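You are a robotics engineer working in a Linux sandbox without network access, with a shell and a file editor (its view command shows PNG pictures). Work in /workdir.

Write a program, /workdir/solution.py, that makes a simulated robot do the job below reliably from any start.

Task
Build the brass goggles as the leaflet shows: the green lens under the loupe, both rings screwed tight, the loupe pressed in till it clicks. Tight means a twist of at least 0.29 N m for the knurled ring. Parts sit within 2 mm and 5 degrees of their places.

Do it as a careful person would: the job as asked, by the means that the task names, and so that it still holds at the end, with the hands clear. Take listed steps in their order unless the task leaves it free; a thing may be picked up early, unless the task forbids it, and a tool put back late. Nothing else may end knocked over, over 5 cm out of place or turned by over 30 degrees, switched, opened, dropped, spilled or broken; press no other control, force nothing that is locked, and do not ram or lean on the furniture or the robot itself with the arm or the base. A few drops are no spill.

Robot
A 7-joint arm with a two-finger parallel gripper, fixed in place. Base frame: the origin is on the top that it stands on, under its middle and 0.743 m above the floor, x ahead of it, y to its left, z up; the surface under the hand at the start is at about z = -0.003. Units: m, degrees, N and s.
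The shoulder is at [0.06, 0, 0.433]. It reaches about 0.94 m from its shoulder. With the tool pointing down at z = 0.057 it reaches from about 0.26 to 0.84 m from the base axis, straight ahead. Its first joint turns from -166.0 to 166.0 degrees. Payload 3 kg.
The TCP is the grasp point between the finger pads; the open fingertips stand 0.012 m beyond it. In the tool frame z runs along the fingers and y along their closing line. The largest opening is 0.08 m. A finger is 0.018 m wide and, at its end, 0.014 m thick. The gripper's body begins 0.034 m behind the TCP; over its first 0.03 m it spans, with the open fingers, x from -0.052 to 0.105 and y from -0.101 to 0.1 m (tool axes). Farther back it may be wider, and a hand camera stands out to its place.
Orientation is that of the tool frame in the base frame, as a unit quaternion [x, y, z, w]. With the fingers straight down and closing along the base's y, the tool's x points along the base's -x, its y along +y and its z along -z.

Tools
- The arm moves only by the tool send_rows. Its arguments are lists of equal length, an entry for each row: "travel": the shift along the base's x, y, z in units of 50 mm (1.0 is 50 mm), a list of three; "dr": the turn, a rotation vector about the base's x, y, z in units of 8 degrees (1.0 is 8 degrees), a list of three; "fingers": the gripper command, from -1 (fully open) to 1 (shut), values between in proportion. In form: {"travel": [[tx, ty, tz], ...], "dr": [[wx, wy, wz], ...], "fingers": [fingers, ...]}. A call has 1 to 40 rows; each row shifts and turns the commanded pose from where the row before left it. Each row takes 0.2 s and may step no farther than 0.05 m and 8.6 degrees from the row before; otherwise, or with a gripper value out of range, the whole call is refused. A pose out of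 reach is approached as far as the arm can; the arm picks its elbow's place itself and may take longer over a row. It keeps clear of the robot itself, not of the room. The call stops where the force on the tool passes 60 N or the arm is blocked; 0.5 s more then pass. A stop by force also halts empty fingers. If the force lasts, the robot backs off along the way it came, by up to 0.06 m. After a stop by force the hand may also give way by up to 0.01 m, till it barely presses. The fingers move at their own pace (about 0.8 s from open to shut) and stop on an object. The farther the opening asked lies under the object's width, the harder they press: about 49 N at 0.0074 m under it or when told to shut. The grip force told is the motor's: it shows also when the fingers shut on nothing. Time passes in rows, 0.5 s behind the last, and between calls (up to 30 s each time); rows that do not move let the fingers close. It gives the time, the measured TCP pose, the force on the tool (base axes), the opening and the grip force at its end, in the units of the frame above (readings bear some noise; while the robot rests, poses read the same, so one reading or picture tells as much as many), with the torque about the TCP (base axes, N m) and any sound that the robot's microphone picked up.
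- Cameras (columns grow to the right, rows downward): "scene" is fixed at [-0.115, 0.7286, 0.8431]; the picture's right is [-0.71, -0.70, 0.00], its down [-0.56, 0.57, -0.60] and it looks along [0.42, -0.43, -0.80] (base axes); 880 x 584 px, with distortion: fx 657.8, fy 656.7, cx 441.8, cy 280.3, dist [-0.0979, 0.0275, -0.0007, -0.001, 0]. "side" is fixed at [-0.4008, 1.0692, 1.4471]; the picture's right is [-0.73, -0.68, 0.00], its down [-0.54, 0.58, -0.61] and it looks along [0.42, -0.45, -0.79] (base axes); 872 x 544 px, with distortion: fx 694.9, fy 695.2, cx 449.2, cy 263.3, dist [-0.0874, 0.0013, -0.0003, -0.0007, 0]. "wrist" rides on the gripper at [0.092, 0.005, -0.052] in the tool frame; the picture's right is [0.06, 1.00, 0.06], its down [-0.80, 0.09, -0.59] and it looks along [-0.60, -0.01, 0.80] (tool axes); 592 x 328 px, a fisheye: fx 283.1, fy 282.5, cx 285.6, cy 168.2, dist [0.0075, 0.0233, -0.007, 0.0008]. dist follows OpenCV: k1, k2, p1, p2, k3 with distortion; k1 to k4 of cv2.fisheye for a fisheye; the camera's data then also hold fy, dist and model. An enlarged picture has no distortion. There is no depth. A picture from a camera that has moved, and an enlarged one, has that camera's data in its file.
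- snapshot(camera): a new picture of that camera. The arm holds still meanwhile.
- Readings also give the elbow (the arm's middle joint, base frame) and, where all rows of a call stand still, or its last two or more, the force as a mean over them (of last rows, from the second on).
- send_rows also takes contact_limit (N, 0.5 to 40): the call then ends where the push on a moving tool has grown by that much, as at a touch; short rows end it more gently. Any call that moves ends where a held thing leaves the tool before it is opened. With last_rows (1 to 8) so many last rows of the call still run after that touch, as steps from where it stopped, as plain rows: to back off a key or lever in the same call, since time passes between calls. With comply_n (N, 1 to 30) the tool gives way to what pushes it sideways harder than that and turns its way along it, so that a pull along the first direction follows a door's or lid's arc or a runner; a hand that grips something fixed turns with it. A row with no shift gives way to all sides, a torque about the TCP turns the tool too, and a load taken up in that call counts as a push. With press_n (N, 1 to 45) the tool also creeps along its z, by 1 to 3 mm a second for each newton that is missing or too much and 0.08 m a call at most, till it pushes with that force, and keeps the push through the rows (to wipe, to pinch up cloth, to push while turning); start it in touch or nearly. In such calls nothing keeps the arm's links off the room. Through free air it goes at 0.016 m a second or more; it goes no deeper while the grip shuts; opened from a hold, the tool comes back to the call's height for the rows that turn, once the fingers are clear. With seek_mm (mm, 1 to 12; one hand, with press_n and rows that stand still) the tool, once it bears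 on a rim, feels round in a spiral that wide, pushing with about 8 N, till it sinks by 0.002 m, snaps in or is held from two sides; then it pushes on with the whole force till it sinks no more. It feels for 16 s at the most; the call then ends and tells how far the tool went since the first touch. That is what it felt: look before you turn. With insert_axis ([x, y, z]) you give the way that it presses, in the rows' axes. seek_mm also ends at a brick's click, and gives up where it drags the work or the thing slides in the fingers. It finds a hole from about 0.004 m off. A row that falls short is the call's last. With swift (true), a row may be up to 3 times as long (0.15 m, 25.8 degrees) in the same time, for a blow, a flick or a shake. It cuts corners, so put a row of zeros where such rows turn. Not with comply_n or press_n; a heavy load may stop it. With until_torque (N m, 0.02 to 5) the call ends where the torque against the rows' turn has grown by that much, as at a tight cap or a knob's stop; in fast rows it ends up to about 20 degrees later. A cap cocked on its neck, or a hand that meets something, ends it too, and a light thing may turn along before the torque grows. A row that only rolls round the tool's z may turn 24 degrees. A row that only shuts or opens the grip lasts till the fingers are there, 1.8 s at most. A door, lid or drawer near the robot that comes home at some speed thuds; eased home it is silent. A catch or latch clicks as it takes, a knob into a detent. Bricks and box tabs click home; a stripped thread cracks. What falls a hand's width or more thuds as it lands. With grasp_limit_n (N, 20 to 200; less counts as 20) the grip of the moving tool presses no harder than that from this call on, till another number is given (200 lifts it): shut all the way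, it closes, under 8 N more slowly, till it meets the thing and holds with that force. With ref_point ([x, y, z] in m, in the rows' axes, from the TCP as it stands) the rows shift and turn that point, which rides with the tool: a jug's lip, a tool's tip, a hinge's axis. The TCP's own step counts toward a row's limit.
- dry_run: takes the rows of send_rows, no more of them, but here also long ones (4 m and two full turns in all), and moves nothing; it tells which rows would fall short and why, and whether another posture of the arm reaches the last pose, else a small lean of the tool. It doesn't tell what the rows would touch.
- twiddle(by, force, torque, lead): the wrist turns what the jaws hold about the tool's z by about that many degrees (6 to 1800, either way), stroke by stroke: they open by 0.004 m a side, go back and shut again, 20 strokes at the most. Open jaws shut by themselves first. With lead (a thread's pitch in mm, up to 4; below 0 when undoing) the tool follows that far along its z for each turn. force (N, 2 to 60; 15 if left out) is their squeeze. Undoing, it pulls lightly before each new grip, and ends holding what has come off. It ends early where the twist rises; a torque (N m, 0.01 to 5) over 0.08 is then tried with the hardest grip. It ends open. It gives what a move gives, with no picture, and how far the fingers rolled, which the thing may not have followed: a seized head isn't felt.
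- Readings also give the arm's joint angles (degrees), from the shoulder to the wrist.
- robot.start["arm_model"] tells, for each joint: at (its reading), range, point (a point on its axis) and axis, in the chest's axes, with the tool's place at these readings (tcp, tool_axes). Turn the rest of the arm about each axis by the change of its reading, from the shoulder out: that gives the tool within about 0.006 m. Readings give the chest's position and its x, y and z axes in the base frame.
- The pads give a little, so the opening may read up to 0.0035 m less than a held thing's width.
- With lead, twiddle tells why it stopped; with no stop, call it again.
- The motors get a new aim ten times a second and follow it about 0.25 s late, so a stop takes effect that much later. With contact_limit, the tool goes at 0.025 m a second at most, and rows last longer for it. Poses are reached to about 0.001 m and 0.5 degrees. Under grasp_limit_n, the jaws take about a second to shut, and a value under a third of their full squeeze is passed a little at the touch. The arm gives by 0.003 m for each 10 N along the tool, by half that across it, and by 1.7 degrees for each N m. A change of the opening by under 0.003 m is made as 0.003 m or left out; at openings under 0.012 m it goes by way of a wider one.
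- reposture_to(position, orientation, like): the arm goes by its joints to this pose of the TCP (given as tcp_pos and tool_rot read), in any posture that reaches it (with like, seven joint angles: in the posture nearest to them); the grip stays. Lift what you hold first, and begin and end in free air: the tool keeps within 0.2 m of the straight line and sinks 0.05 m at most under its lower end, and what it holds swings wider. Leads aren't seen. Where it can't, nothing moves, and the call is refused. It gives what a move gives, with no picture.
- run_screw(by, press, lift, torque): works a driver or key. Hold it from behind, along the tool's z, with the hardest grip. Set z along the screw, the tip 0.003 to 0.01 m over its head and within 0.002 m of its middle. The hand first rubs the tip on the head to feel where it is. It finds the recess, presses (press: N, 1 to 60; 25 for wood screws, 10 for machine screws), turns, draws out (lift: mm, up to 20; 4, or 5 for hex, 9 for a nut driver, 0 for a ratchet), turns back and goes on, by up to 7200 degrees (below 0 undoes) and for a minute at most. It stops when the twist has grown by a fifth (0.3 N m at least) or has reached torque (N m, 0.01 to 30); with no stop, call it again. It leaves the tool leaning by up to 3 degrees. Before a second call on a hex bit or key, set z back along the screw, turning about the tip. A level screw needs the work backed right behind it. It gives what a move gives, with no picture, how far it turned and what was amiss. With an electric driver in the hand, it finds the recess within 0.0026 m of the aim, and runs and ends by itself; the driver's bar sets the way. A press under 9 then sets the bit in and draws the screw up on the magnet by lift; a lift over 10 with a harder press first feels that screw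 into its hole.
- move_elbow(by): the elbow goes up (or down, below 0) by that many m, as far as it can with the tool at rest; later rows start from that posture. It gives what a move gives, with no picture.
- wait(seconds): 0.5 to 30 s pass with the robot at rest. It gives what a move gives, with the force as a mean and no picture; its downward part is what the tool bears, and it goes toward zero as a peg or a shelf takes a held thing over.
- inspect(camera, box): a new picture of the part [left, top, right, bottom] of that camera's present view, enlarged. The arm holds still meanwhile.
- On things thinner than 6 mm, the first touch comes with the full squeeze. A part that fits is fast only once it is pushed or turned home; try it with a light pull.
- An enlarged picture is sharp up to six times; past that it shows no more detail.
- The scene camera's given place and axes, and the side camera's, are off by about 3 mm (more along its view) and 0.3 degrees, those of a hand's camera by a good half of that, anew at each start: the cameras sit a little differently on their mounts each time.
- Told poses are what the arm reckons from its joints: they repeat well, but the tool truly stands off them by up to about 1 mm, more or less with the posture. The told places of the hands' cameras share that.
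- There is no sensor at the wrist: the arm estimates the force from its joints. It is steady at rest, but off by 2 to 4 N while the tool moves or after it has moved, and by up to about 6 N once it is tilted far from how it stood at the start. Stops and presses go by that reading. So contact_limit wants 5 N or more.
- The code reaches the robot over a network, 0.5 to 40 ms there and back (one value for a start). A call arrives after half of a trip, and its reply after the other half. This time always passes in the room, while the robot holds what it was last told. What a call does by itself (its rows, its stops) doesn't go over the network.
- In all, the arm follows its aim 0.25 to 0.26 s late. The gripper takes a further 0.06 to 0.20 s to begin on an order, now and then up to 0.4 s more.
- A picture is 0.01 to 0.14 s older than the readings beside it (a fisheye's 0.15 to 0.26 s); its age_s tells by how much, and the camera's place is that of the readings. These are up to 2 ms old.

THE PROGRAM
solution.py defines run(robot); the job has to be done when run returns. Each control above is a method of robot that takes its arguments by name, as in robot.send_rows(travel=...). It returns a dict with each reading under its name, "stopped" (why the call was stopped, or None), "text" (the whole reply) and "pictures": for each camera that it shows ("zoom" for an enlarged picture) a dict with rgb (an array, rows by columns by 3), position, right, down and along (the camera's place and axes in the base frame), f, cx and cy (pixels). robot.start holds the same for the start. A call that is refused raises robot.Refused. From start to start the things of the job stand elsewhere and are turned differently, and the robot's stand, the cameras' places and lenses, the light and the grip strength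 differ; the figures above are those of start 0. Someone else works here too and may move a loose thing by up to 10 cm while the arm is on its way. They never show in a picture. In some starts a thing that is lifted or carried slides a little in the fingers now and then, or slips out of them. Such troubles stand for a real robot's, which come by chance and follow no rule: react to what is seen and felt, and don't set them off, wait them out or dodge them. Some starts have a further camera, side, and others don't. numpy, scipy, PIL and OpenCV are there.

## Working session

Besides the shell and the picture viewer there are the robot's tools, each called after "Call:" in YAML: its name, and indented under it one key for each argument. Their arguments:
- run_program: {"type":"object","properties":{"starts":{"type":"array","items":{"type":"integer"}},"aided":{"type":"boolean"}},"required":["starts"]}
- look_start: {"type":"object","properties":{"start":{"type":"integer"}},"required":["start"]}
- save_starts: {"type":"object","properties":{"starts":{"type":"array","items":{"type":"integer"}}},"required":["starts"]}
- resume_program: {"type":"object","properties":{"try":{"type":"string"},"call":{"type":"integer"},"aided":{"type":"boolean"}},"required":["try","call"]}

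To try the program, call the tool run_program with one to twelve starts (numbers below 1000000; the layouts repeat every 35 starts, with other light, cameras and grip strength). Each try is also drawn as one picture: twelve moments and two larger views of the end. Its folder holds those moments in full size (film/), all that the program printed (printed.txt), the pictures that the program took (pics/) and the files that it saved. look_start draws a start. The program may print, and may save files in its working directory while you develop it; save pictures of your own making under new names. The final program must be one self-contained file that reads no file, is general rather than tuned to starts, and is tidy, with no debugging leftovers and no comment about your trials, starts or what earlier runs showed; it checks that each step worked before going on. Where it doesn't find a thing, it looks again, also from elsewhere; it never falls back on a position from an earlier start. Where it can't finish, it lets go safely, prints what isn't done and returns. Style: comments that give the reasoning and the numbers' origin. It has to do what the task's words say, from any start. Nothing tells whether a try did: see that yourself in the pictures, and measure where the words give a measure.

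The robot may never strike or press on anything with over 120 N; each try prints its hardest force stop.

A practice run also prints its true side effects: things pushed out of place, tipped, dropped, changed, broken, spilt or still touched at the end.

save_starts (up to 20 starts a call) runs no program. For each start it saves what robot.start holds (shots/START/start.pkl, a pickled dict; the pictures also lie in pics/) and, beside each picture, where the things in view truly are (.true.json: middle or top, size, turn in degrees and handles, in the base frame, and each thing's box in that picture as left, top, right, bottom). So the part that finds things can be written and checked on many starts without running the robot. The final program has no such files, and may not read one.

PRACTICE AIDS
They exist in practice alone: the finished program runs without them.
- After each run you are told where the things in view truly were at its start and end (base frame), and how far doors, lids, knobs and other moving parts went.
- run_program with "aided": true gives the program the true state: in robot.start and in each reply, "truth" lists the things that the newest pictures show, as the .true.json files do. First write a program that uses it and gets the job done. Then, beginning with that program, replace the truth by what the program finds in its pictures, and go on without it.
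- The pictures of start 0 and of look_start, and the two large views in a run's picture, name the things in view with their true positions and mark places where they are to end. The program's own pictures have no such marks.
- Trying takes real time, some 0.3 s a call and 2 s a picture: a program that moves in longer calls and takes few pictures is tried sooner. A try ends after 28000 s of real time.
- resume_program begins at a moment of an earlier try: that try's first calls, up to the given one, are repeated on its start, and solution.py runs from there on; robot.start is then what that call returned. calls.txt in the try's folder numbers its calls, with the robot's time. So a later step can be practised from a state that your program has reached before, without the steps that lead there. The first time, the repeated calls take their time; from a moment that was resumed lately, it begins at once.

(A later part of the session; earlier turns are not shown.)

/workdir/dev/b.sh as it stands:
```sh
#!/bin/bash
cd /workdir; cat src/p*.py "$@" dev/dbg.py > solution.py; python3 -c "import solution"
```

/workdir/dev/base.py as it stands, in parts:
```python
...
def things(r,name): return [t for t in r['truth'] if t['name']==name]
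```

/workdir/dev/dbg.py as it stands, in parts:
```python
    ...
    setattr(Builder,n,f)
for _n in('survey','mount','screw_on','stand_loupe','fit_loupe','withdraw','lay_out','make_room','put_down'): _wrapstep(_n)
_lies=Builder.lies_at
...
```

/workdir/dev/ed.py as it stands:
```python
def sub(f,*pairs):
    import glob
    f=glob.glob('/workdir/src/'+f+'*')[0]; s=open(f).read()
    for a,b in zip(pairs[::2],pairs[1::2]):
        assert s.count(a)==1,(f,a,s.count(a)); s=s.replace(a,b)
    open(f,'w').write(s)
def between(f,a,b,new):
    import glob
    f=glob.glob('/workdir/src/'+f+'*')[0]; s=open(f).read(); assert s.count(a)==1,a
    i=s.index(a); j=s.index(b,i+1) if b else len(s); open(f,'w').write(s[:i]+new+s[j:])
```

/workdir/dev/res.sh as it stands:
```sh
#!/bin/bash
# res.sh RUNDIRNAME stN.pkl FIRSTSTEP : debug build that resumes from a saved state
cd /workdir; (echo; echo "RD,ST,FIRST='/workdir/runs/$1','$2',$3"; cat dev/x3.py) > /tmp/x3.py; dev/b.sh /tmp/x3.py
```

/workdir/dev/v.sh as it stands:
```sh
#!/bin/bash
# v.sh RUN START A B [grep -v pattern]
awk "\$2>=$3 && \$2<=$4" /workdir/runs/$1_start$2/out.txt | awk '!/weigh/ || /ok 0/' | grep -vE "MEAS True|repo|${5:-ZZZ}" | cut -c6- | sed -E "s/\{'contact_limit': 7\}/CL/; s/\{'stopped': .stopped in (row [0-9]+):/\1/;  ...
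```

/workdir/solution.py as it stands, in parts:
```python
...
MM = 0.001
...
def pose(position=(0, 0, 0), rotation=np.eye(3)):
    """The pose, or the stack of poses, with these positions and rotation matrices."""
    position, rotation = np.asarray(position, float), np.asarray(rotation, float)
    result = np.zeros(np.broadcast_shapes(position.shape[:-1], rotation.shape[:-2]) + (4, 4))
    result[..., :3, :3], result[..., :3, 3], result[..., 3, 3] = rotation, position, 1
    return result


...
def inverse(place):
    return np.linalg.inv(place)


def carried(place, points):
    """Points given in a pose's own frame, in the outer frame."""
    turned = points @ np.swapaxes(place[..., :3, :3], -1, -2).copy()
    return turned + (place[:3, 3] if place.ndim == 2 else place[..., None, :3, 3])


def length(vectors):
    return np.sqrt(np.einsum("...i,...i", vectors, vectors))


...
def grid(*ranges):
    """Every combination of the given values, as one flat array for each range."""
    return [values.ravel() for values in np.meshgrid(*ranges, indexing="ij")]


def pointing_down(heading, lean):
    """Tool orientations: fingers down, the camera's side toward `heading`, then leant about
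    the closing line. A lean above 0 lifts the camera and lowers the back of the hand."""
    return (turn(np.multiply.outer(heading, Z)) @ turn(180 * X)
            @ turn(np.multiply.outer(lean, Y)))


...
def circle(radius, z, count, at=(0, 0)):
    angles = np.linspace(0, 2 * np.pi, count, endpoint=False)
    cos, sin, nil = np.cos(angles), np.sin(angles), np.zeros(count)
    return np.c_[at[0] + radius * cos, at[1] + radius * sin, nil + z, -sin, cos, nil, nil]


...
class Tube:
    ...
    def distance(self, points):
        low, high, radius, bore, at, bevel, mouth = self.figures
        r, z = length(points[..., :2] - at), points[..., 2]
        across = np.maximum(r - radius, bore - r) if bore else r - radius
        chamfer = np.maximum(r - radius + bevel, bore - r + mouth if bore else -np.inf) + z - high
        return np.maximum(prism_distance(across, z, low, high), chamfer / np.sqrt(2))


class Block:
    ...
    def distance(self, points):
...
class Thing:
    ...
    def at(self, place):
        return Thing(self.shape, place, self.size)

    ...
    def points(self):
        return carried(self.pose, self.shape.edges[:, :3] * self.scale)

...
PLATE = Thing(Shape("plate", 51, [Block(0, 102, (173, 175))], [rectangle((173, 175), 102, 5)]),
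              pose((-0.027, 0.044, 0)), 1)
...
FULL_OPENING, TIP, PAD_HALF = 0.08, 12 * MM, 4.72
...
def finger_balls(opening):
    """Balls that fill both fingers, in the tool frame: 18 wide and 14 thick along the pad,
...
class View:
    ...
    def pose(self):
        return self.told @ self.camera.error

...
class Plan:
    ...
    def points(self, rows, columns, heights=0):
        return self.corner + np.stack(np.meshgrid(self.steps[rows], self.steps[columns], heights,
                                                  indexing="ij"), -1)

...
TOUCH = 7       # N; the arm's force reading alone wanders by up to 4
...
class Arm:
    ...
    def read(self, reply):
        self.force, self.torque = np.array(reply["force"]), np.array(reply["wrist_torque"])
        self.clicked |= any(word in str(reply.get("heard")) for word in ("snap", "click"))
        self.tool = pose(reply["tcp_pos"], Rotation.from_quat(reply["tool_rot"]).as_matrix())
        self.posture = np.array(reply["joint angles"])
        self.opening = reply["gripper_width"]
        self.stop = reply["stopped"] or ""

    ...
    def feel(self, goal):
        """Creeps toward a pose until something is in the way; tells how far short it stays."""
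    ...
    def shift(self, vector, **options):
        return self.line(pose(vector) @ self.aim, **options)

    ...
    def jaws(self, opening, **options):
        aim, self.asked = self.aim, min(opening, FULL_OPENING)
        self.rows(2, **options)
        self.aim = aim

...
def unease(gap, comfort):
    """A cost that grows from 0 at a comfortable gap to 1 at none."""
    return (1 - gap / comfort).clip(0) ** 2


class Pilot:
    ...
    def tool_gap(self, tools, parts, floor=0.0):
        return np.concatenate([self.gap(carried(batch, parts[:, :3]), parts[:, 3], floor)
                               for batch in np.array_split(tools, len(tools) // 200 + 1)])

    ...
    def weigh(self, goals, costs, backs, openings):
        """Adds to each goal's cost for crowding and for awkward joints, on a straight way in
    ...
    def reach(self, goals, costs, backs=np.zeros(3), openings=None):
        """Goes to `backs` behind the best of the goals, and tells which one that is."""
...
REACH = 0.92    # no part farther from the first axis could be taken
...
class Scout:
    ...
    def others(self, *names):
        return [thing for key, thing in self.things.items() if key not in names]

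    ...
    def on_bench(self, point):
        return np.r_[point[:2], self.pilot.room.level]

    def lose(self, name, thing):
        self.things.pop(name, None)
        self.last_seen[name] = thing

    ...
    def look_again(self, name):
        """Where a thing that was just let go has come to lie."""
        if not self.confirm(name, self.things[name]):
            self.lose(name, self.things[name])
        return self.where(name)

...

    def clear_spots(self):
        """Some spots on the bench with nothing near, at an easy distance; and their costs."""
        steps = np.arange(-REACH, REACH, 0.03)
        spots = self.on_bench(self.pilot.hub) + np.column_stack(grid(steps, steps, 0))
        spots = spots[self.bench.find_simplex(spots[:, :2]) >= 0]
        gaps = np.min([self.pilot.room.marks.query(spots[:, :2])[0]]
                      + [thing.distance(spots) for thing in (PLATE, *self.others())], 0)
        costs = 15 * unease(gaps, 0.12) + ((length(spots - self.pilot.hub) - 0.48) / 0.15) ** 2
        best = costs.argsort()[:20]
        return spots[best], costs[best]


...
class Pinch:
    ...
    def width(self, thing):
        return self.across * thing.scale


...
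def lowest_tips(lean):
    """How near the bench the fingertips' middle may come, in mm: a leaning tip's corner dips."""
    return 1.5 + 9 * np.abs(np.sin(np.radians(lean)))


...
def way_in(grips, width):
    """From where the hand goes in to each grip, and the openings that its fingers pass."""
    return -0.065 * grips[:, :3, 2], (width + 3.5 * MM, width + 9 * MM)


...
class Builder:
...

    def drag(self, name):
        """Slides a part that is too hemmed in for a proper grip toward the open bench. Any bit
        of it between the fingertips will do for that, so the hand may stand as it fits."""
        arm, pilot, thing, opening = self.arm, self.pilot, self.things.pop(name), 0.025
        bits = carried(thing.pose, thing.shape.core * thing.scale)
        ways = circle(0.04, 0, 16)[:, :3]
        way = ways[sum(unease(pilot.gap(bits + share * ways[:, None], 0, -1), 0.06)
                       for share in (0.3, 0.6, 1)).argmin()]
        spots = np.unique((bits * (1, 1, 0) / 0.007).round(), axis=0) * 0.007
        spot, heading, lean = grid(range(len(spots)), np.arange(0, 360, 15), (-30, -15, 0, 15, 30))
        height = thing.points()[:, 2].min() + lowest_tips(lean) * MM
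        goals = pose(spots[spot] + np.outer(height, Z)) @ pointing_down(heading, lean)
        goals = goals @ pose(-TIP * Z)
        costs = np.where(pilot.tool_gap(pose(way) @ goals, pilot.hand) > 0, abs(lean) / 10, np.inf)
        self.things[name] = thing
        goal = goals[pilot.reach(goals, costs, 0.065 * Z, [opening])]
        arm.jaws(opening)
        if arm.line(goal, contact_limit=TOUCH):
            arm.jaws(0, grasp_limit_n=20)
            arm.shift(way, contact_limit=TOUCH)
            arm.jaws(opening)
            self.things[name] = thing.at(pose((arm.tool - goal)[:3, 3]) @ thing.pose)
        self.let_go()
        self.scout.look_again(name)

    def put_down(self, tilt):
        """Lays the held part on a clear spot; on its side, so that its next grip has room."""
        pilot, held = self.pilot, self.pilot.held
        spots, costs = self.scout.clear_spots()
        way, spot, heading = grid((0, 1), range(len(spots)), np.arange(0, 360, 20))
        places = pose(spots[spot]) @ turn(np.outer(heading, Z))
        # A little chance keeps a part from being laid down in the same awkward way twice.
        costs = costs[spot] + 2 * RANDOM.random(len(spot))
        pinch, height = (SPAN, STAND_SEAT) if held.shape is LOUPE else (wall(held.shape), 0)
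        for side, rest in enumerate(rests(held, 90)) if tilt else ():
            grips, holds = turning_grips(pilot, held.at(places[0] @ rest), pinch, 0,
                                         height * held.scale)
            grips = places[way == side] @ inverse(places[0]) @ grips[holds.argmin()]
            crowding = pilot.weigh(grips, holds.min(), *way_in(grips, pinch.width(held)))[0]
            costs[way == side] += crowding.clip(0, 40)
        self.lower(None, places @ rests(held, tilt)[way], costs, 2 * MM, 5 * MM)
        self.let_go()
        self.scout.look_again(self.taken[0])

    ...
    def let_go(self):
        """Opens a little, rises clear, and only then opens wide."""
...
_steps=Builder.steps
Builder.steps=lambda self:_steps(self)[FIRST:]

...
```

```bash
cd /workdir && python - <<'E'
exec(open('dev/ed.py').read())
between('p7','    def drag(self, name):','    def put_down(self, tilt):','''    def drag(self, name):
        """Slides a part that is too hemmed in for a proper grip toward the open bench. Any bit
        of it between the fingertips will do for that, so the hand may stand as it fits."""
        arm, pilot, thing, opening = self.arm, self.pilot, self.things[name], 0.025
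        bits = carried(thing.pose, thing.shape.core * thing.scale)
        spots = np.unique((bits * (1, 1, 0) / 0.007).round(), axis=0) * 0.007
        spot, heading, lean = grid(range(len(spots)), np.arange(0, 360, 15), (-30, -15, 0, 15, 30))
        tips = spots[spot] + np.outer(thing.points()[:, 2].min() + lowest_tips(lean) * MM, Z)
        goals = pose(tips) @ pointing_down(heading, lean) @ pose(-TIP * Z)
        costs = np.abs(lean) / 10 + (length(tips - thing.middle) / 0.015) ** 2
        goal = goals[pilot.reach(goals, costs, 0.065 * Z, [opening])]
        arm.jaws(opening)
        if arm.feel(goal) < 4 * MM:
            arm.jaws(0, grasp_limit_n=20)
            del self.things[name]
            load = np.c_[carried(inverse(goal), bits), np.zeros(len(bits))]
            parts = np.vstack([pilot.hand, finger_balls(opening), load])
            # Straight ways in 24 directions, each as far as it stays free.
            ways = np.multiply.outer(np.arange(0.02, 0.16, 0.01), circle(1, 0, 24)[:, :3])
            blocked = np.cumsum([pilot.tool_gap(pose(ring) @ goal, parts, -1) < 0
                                 for ring in ways], 0).ravel()
            ways = ways.reshape(-1, 3)
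            arm.shift(ways[np.argmin(self.scout.crowding(thing.middle + ways) + 100 * blocked)],
                      contact_limit=TOUCH)
            self.things[name] = thing.at(arm.tool @ inverse(goal) @ thing.pose)
            arm.jaws(opening)
        self.let_go()
        self.scout.look_again(name)

''')
between('p6','    def clear_spots(self):',None,'''    def crowding(self, spots):
        """A cost for a part to lie at each spot: for things near it, and for an awkward reach."""
        gaps = np.min([self.pilot.room.marks.query(spots[:, :2])[0]]
                      + [thing.distance(spots) for thing in (PLATE, *self.others())], 0)
        return 15 * unease(gaps, 0.12) + ((length(spots - self.pilot.hub) - 0.48) / 0.15) ** 2

    def clear_spots(self):
        """The least crowded spots on the bench, and their costs."""
        steps = np.arange(-REACH, REACH, 0.03)
        spots = self.on_bench(self.pilot.hub) + np.column_stack(grid(steps, steps, 0))
        spots = spots[self.bench.find_simplex(spots[:, :2]) >= 0]
        costs = self.crowding(spots)
        best = costs.argsort()[:20]
        return spots[best], costs[best]
''')
sub('p7','''            blocked = np.cumsum([pilot.tool_gap(pose(ring) @ goal, parts, -1) < 0
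                                 for ring in ways], 0).ravel()''','''            blocked = np.cumsum([pilot.tool_gap(pose(shifts) @ goal, parts, -1) < 0
                                 for shifts in ways], 0).ravel()''',
'''            crowding = pilot.weigh(grips, holds.min(), *way_in(grips, pinch.width(held)))[0]
            costs[way == side] += crowding.clip(0, 40)''','''            later = pilot.weigh(grips, holds.min(), *way_in(grips, pinch.width(held)))[0]
            costs[way == side] += later.clip(0, 40)''',
'''            del self.things[name]
            load''','''            self.scout.lose(name, thing)        # it is no obstacle to itself
            load''')
E
sed -i "s/'make_room','put_down')/'make_room','put_down','drag')/" dev/dbg.py; dev/res.sh 046_start335 sb449.pkl 8; sed -i 's/_steps(self)\[FIRST:\]/_steps(self)[FIRST:FIRST+1]/' solution.py
```

```text
(no output)
```

Call:
resume_program:
  try: "046_start335"
  call: 449

```text
start 335: the program ran to its end; ended at 1102 s after 161 calls; force stops 0; side effects: none; picture: runs/048_start335/film.png
truly, at the start (base frame, m): red lens middle [0.255, 0.613, 0.005], turned 125.0 degrees; lens guard middle [0.172, 0.735, 0.003], turned -99.0 degrees; green lens middle [0.295, 0.1, 0.005], turned 98.0 degrees; lens guard middle [0.374, 0.296, 0.003], turned -159.0 degrees; knurled ring middle [0.383, 0.734, 0.007], turned -15.0 degrees; knurled ring middle [0.297, 0.204, 0.007], turned 85.0 degrees; clip-on loupe middle [0.471, 0.211, 0.007], turned 94.0 degrees; goggle frame middle [0.337, 0.48, 0.023], turned -91.0 degrees
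truly, at the end (base frame, m): red lens middle [0.336, 0.519, 0.036], turned 105.0 degrees; lens guard middle [0.335, 0.518, 0.042], turned -166.0 degrees; green lens middle [0.333, 0.44, 0.036], turned -160.0 degrees; lens guard middle [0.332, 0.44, 0.042], turned -148.0 degrees; knurled ring middle [0.335, 0.519, 0.04], turned 38.0 degrees; knurled ring middle [0.333, 0.441, 0.04], turned -111.0 degrees; clip-on loupe middle [0.431, 0.172, 0.038], turned 89.0 degrees; gold filament spool middle [0.619, 0.056, 0.03], turned -84.0 degrees; rivet box middle [0.37, -0.061, 0.02], turned -4.0 degrees; goggle frame middle [0.337, 0.48, 0.023], turned -92.0 degrees; leaflet middle [0.631, 0.453, 0.121], turned -90.0 degrees
The goggles are built.
```

```bash
cd /workdir && dev/v.sh 048 335 0 80 "no room|SEARCH|ROOM" | cut -c1-120 | head -50
```

```text
 1 STEP stand_loupe
 1 STEP lay_out loupe
 1 STEP drag loupe
 3 jaws p [521.8 203.3 78.2] F [-0.3, 0.3, -1.0] w24.7/0 
 4 [ 0. 0. -65.] r0 CL p [522.1 203.9 14.1] F [-1.1, 0.1, 0.4] w24.7/0 
 5 jaws {'grasp_limit_n': 20} p [522. 203.7 13.6] F [-1.1, 0.0, 0.4] w8.0/21 
 6 [ -5.2 -19.3 0. ] r0 CL p [517.2 184.3 14. ] F [-0.4, 1.6, -1.2] w8.0/20 
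 7 jaws p [517.2 184.3 13.9] F [-0.3, 1.8, -1.2] w25.1/0 
 8 jaws p [517.2 184.3 13.9] F [-0.4, 1.8, -1.2] w25.1/0 
 9 [ 0. 0. 50.] r0 p [516.8 183.7 64.5] F [-1.8, -0.4, -1.7] w25.1/0 
 10 jaws p [516.8 183.8 64.1] F [-1.0, -0.3, -0.8] w79.8/0 
 28 FIT#1 0.19 loupe [520.3 187.3 -19.6] tilt53.3 yaw106.5 d [ 4. -0.8 -2.6] r [ 21.3 -34. -9.9]
 28 MEAS False 0.19 loupe
 28 FIT#2 0.64 loupe [511.8 192.7 3.4] tilt90.0 yaw70.0 d [-0.5 0.4 -1.6] r [ 4.8 0.1 -0.1]
 28 STEP lay_out loupe
 28 weigh 51 ok 0
 28 STEP drag loupe
 32 jaws p [522.4 189.8 77.5] F [-0.8, -0.8, -0.1] w25.1/0 
 33 [ 0. 0. -65.] r0 CL p [522. 189.9 13.8] F [0.1, -0.2, 0.0] w25.1/0 
 34 jaws {'grasp_limit_n': 20} p [521.9 189.8 13.6] F [0.2, -0.4, 0.1] w11.0/19 
 35 [-80. 138.6 0. ] r0 CL p [442.5 328.2 13.2] F [0.4, 0.3, -0.9] w10.6/18 
 36 jaws p [442.5 328.2 13.1] F [0.4, 0.1, -0.9] w24.7/0 
 37 jaws p [442.5 328.2 13.2] F [0.4, 0.2, -0.8] w24.7/0 
 38 [ 0. 0. 50.] r0 p [441.6 327.9 63.4] F [1.4, 0.5, -1.7] w24.7/0 
 39 jaws p [441.7 327.9 63.3] F [1.3, 0.4, -1.8] w79.4/0 
 48 FIT#3 0.80 loupe [434.8 335.1 3.9] tilt90.0 yaw63.0 d [ 0.8 -0. -0.3] r [-0.2 0.1 -6.8]
 48 weigh 15 ok 0
 48 STEP lay_out loupe
 48 weigh 53 ok 0
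 51 FIT#4 0.90 loupe [435.2 334.8 4.5] tilt91.2 yaw62.5 d [ 0.3 -0.4 -0.1] r [-0.3 1.4 -0.3]
 52 jaws p [466.4 339.7 75.5] F [0.0, -0.2, -1.2] w59.3/0 
 53 [ 14.4 -7.3 -54.8] r0 CL p [481.3 332.1 19.6] F [0.9, 0.1, 1.7] w59.3/0 
 54 [ 2. -1. -7.8] r0 CL p [482.8 330.6 12.7] F [0.5, -0.1, 1.1] w59.3/0 
 55 jaws {'grasp_limit_n': 200} p [482.8 330.6 12.7] F [0.6, -0.1, 1.2] w49.8/54 
 56 [ 0. 0. 40.] r0 p [482.7 330.9 53.1] F [0.5, -0.2, -0.9] w49.8/54 
 58 FIT#5 0.93 loupe [434.6 334.7 44.1] tilt90.9 yaw61.9 d [-0.5 0.2 -0.9] r [ 0.8 -0.6 -0.4]
 58 STEP put_down 90
 63 FIT#6 0.89 loupe [165. 412.2 27.5] tilt90.1 yaw-70.3 d [ 0.3 -0. 0.3] r [-0.1 -0.2 -0.3]
 64 [ -0.2 -0.1 -19. ] r0 CL p [130.1 379.4 17.4] F [-1.2, 1.0, 1.5] w49.8/53 
 65 [ 0. 0. -6.] r0 CL p [129.5 379.4 13. ] F [-1.6, 0.7, 4.1] w49.4/54 
 66 jaws p [129.6 379.3 12. ] F [-1.9, 1.9, 0.5] w59.7/0 
 67 [ 0. 0. 50.] r0 p [129.2 378.8 61.8] F [-1.9, 0.4, -1.8] w59.7/0 
 68 jaws p [129.4 378.9 61.7] F [-2.0, 0.5, -1.7] w79.4/0 
 77 FIT#7 0.81 loupe [163.9 412.5 3.2] tilt89.6 yaw-69.2 d [-0.7 -0.4 -0.4] r [-0.4 0.5 0.8]
```

```bash
cd /workdir; dev/b.sh; cp -r src dev/src_049
```

```text
(no output)
```

Call:
run_program:
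  starts: [339,340,341,342,343,344,345,346,347,348]

```text
start 339: the program ran to its end; ended at 999 s after 566 calls; force stops 0; side effects: none; picture: runs/049_start339/film.png
truly, at the start (base frame, m): red lens middle [0.566, 0.475, 0.008], turned -60.0 degrees; lens guard middle [0.761, 0.267, 0.005], turned 124.0 degrees; green lens middle [0.462, 0.038, 0.008], turned -70.0 degrees; lens guard middle [0.477, 0.266, 0.005], turned -151.0 degrees; knurled ring middle [0.634, 0.134, 0.009], turned 115.0 degrees; knurled ring middle [0.547, -0.071, 0.009], turned -58.0 degrees; clip-on loupe middle [0.364, -0.056, 0.01], turned -75.0 degrees
truly, at the end (base frame, m): red lens middle [0.601, 0.22, 0.036], turned -94.0 degrees; lens guard middle [0.602, 0.219, 0.041], turned 104.0 degrees; green lens middle [0.552, 0.169, 0.036], turned 81.0 degrees; lens guard middle [0.552, 0.169, 0.041], turned -136.0 degrees; knurled ring middle [0.601, 0.22, 0.04], turned -104.0 degrees; knurled ring middle [0.552, 0.168, 0.04], turned 98.0 degrees; clip-on loupe middle [0.552, 0.156, 0.043], turned -134.0 degrees; goggle frame middle [0.578, 0.192, 0.024], turned -134.0 degrees; leaflet middle [0.825, 0.009, 0.126], turned -134.0 degrees
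The goggles are built.

start 340: the program ran to its end; ended at 1002 s after 571 calls; force stops 0; side effects: none; picture: runs/049_start340/film.png
truly, at the start (base frame, m): red lens middle [0.629, 0.052, 0.003], turned -138.0 degrees; lens guard middle [0.51, -0.017, 0.001], turned 163.0 degrees; green lens middle [0.422, 0.172, 0.003], turned -146.0 degrees; lens guard middle [0.34, 0.01, 0.001], turned -32.0 degrees; knurled ring middle [0.746, 0.272, 0.005], turned -59.0 degrees; knurled ring middle [0.714, 0.12, 0.005], turned 78.0 degrees; clip-on loupe middle [0.296, 0.048, 0.006], turned -108.0 degrees; rivet box middle [0.225, -0.288, 0.018], turned -50.0 degrees; gold filament spool middle [0.435, -0.436, 0.028], turned -115.0 degrees; goggle frame middle [0.542, 0.12, 0.021], turned -132.0 degrees
truly, at the end (base frame, m): red lens middle [0.567, 0.151, 0.035], turned -127.0 degrees; lens guard middle [0.512, 0.093, 0.041], turned 166.0 degrees; green lens middle [0.512, 0.093, 0.035], turned -160.0 degrees; lens guard middle [0.567, 0.151, 0.041], turned 50.0 degrees; knurled ring middle [0.567, 0.151, 0.04], turned 49.0 degrees; knurled ring middle [0.512, 0.092, 0.04], turned -170.0 degrees; clip-on loupe middle [0.513, 0.078, 0.044], turned -133.0 degrees; goggle frame middle [0.542, 0.12, 0.021], turned -133.0 degrees; leaflet middle [0.818, -0.026, 0.12], turned -134.0 degrees
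The goggles are built.

start 341: the program ran to its end; ended at 989 s after 472 calls; force stops 0; side effects: none; picture: runs/049_start341/film.png
truly, at the start (base frame, m): red lens middle [0.18, 0.697, -0.001], turned 110.0 degrees; lens guard middle [0.39, -0.011, -0.003], turned 19.0 degrees; green lens middle [0.168, 0.303, -0.001], turned -64.0 degrees; lens guard middle [0.233, 0.059, -0.003], turned 117.0 degrees; knurled ring middle [0.38, 0.238, 0.001], turned 126.0 degrees; knurled ring middle [0.384, 0.423, 0.001], turned -152.0 degrees; clip-on loupe middle [0.28, 0.088, 0.002], turned -114.0 degrees; leaflet middle [0.575, 0.384, 0.128], turned -87.0 degrees; goggle frame middle [0.28, 0.367, 0.016], turned -87.0 degrees
truly, at the end (base frame, m): red lens middle [0.281, 0.403, 0.036], turned 94.0 degrees; lens guard middle [0.279, 0.33, 0.034], turned 34.0 degrees; green lens middle [0.279, 0.33, 0.029], turned -86.0 degrees; lens guard middle [0.277, 0.404, 0.04], turned 88.0 degrees; knurled ring middle [0.287, 0.402, 0.045], turned 39.0 degrees; knurled ring middle [0.279, 0.33, 0.033], turned 20.0 degrees; clip-on loupe middle [0.28, 0.088, 0.002], turned -114.0 degrees; goggle frame middle [0.279, 0.367, 0.016], turned -86.0 degrees; leaflet middle [0.575, 0.384, 0.128], turned -87.0 degrees
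Stopped because the hand finds no room there. Not done: screw a ring over the red lens; stand the loupe up; try both rings again; click the loupe in; take the hand away

start 342: the program ran to its end; ended at 1042 s after 576 calls; force stops 1, the hardest at 60 N; side effects: none; picture: runs/049_start342/film.png
truly, at the start (base frame, m): red lens middle [-0.008, 0.506, 0.001], turned 111.0 degrees; lens guard middle [0.116, 0.549, -0.001], turned -67.0 degrees; green lens middle [0.216, 0.161, 0.001], turned 4.0 degrees; lens guard middle [0.123, 0.408, -0.001], turned 57.0 degrees; knurled ring middle [0.285, 0.454, 0.003], turned -162.0 degrees; knurled ring middle [0.347, 0.349, 0.003], turned -7.0 degrees; clip-on loupe middle [0.367, 0.241, 0.004], turned -131.0 degrees; leaflet middle [0.49, 0.516, 0.121], turned -83.0 degrees; goggle frame middle [0.213, 0.454, 0.017], turned -85.0 degrees
truly, at the end (base frame, m): red lens middle [0.207, 0.489, 0.03], turned 94.0 degrees; lens guard middle [0.207, 0.49, 0.035], turned -87.0 degrees; green lens middle [0.214, 0.418, 0.03], turned -11.0 degrees; lens guard middle [0.214, 0.418, 0.035], turned 38.0 degrees; knurled ring middle [0.214, 0.418, 0.034], turned 45.0 degrees; knurled ring middle [0.207, 0.49, 0.034], turned -138.0 degrees; clip-on loupe middle [0.224, 0.41, 0.037], turned -84.0 degrees; goggle frame middle [0.213, 0.454, 0.017], turned -84.0 degrees; leaflet middle [0.49, 0.516, 0.121], turned -83.0 degrees; offcut box middle [0.17, 0.905, 0.023], turned -16.0 degrees
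The goggles are built.

start 343: the program ran to its end; ended at 931 s after 530 calls; force stops 0; side effects: none; picture: runs/049_start343/film.png
truly, at the start (base frame, m): red lens middle [0.19, 0.477, 0.007], turned -145.0 degrees; lens guard middle [0.194, 0.366, 0.005], turned -49.0 degrees; green lens middle [0.263, 0.223, 0.007], turned 102.0 degrees; lens guard middle [0.368, 0.408, 0.005], turned -23.0 degrees; knurled ring middle [0.335, 0.751, 0.009], turned -115.0 degrees; knurled ring middle [0.367, 0.588, 0.009], turned 40.0 degrees; clip-on loupe middle [0.332, 0.024, 0.01], turned -55.0 degrees; goggle frame middle [0.299, 0.423, 0.024], turned -92.0 degrees
truly, at the end (base frame, m): red lens middle [0.297, 0.461, 0.037], turned -165.0 degrees; lens guard middle [0.294, 0.385, 0.043], turned -89.0 degrees; green lens middle [0.294, 0.385, 0.037], turned 106.0 degrees; lens guard middle [0.297, 0.461, 0.043], turned -26.0 degrees; knurled ring middle [0.297, 0.461, 0.042], turned 54.0 degrees; knurled ring middle [0.294, 0.385, 0.042], turned -116.0 degrees; clip-on loupe middle [0.303, 0.375, 0.045], turned -93.0 degrees; goggle frame middle [0.299, 0.422, 0.024], turned -93.0 degrees; leaflet middle [0.586, 0.435, 0.139], turned -91.0 degrees
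The goggles are built.

start 344: the program ran to its end; ended at 88 s after 62 calls; force stops 0; side effects: none; picture: runs/049_start344/film.png
truly, at the start (base frame, m): red lens middle [0.391, 0.279, 0.003], turned -153.0 degrees; lens guard middle [0.323, 0.729, 0.0], turned 176.0 degrees; green lens middle [0.489, 0.169, 0.003], turned 58.0 degrees; lens guard middle [0.276, 0.484, 0.0], turned -31.0 degrees; knurled ring middle [0.177, 0.52, 0.004], turned 71.0 degrees; knurled ring middle [0.245, 0.78, 0.004], turned -76.0 degrees; clip-on loupe middle [0.249, 0.219, 0.005], turned 172.0 degrees
truly, at the end (base frame, m): red lens middle [0.391, 0.279, 0.003], turned -153.0 degrees; lens guard middle [0.323, 0.729, 0.0], turned 176.0 degrees; green lens middle [0.489, 0.169, 0.003], turned 58.0 degrees; lens guard middle [0.276, 0.484, 0.0], turned -31.0 degrees; knurled ring middle [0.177, 0.52, 0.004], turned 71.0 degrees; knurled ring middle [0.245, 0.78, 0.004], turned -76.0 degrees; clip-on loupe middle [0.249, 0.219, 0.005], turned 172.0 degrees; gold filament spool middle [0.571, -0.028, 0.025], turned -90.0 degrees
Stopped because index 0 is out of bounds for axis 0 with size 0. Not done: find the kit; make room round the frame; set the green lens in its cup; set the red lens in its cup; put a guard over the green lens; put a guard over the red lens; screw a ring over the green lens; screw a ring over the red lens; stand the loupe up; try both rings again; click the loupe in; take the hand away

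start 345: the program ran to its end; ended at 839 s after 489 calls; force stops 0; side effects: none; picture: runs/049_start345/film.png
truly, at the start (base frame, m): red lens middle [0.129, 0.532, 0.001], turned 48.0 degrees; lens guard middle [0.145, 0.311, -0.001], turned -90.0 degrees; green lens middle [0.349, 0.409, 0.001], turned 174.0 degrees; lens guard middle [0.251, 0.271, -0.001], turned -87.0 degrees; knurled ring middle [0.262, 0.731, 0.003], turned -82.0 degrees; knurled ring middle [0.163, 0.384, 0.003], turned 81.0 degrees; clip-on loupe middle [0.31, 0.264, 0.004], turned -159.0 degrees; goggle frame middle [0.279, 0.426, 0.017], turned -93.0 degrees
truly, at the end (base frame, m): red lens middle [0.278, 0.462, 0.03], turned 15.0 degrees; lens guard middle [0.273, 0.39, 0.035], turned -156.0 degrees; green lens middle [0.274, 0.39, 0.03], turned -163.0 degrees; lens guard middle [0.278, 0.462, 0.035], turned -159.0 degrees; knurled ring middle [0.278, 0.462, 0.034], turned 30.0 degrees; knurled ring middle [0.273, 0.39, 0.034], turned -173.0 degrees; clip-on loupe middle [0.281, 0.381, 0.037], turned -94.0 degrees; goggle frame middle [0.279, 0.426, 0.017], turned -94.0 degrees; leaflet middle [0.548, 0.411, 0.131], turned -96.0 degrees
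The goggles are built.

start 346: the program ran to its end; ended at 1026 s after 584 calls; force stops 0; side effects: none; picture: runs/049_start346/film.png
truly, at the start (base frame, m): red lens middle [0.527, 0.239, 0.004], turned 102.0 degrees; lens guard middle [0.184, -0.045, 0.001], turned 36.0 degrees; green lens middle [0.61, 0.116, 0.004], turned -62.0 degrees; lens guard middle [0.527, 0.019, 0.001], turned 97.0 degrees; knurled ring middle [0.418, 0.316, 0.006], turned -159.0 degrees; knurled ring middle [0.712, 0.108, 0.006], turned 99.0 degrees; clip-on loupe middle [0.241, -0.208, 0.006], turned -30.0 degrees; leaflet middle [0.584, -0.163, 0.12], turned -130.0 degrees; goggle frame middle [0.437, 0.089, 0.022], turned -133.0 degrees; gold filament spool middle [0.365, -0.451, 0.026], turned -158.0 degrees
truly, at the end (base frame, m): red lens middle [0.462, 0.118, 0.035], turned 92.0 degrees; lens guard middle [0.462, 0.118, 0.041], turned -75.0 degrees; green lens middle [0.408, 0.063, 0.035], turned -78.0 degrees; lens guard middle [0.407, 0.062, 0.041], turned 104.0 degrees; knurled ring middle [0.407, 0.063, 0.039], turned -58.0 degrees; knurled ring middle [0.462, 0.119, 0.039], turned -88.0 degrees; clip-on loupe middle [0.408, 0.049, 0.043], turned -135.0 degrees; goggle frame middle [0.436, 0.089, 0.022], turned -134.0 degrees; leaflet middle [0.584, -0.163, 0.12], turned -130.0 degrees
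The goggles are built.

start 347: the program ran to its end; ended at 1037 s after 604 calls; force stops 0; side effects: none; picture: runs/049_start347/film.png
truly, at the start (base frame, m): red lens middle [0.038, -0.326, 0.008], turned -125.0 degrees; lens guard middle [0.154, -0.638, 0.005], turned 136.0 degrees; green lens middle [0.474, -0.574, 0.008], turned -99.0 degrees; lens guard middle [-0.006, -0.565, 0.005], turned -153.0 degrees; knurled ring middle [0.322, -0.774, 0.009], turned 106.0 degrees; knurled ring middle [0.06, -0.598, 0.009], turned 42.0 degrees; clip-on loupe middle [0.122, -0.329, 0.01], turned -20.0 degrees; goggle frame middle [0.199, -0.547, 0.026], turned 139.0 degrees
truly, at the end (base frame, m): red lens middle [0.232, -0.572, 0.04], turned -7.0 degrees; lens guard middle [0.17, -0.518, 0.046], turned 143.0 degrees; green lens middle [0.17, -0.518, 0.04], turned -120.0 degrees; lens guard middle [0.232, -0.572, 0.046], turned -101.0 degrees; knurled ring middle [0.232, -0.572, 0.045], turned -93.0 degrees; knurled ring middle [0.171, -0.518, 0.045], turned 90.0 degrees; clip-on loupe middle [0.156, -0.519, 0.048], turned 139.0 degrees; goggle frame middle [0.199, -0.547, 0.026], turned 139.0 degrees; leaflet middle [-0.026, -0.742, 0.133], turned 136.0 degrees
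The goggles are built.

start 348: the program ran to its end; ended at 1083 s after 618 calls; force stops 0; side effects: none; picture: runs/049_start348/film.png
truly, at the start (base frame, m): red lens middle [0.312, 0.757, 0.001], turned 125.0 degrees; lens guard middle [0.434, 0.727, -0.002], turned -13.0 degrees; green lens middle [0.461, 0.59, 0.001], turned -137.0 degrees; lens guard middle [0.237, 0.39, -0.002], turned -96.0 degrees; knurled ring middle [0.227, 0.608, 0.002], turned -70.0 degrees; knurled ring middle [0.454, 0.37, 0.002], turned 105.0 degrees; clip-on loupe middle [0.287, 0.29, 0.003], turned 21.0 degrees
truly, at the end (base frame, m): red lens middle [0.335, 0.553, 0.029], turned 106.0 degrees; lens guard middle [0.335, 0.553, 0.035], turned -152.0 degrees; green lens middle [0.329, 0.48, 0.029], turned -160.0 degrees; lens guard middle [0.329, 0.48, 0.035], turned 25.0 degrees; knurled ring middle [0.335, 0.552, 0.033], turned 138.0 degrees; knurled ring middle [0.329, 0.48, 0.033], turned -23.0 degrees; clip-on loupe middle [0.338, 0.471, 0.037], turned -94.0 degrees; goggle frame middle [0.335, 0.516, 0.017], turned -94.0 degrees; leaflet middle [0.626, 0.473, 0.127], turned -96.0 degrees
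The goggles are built.
```

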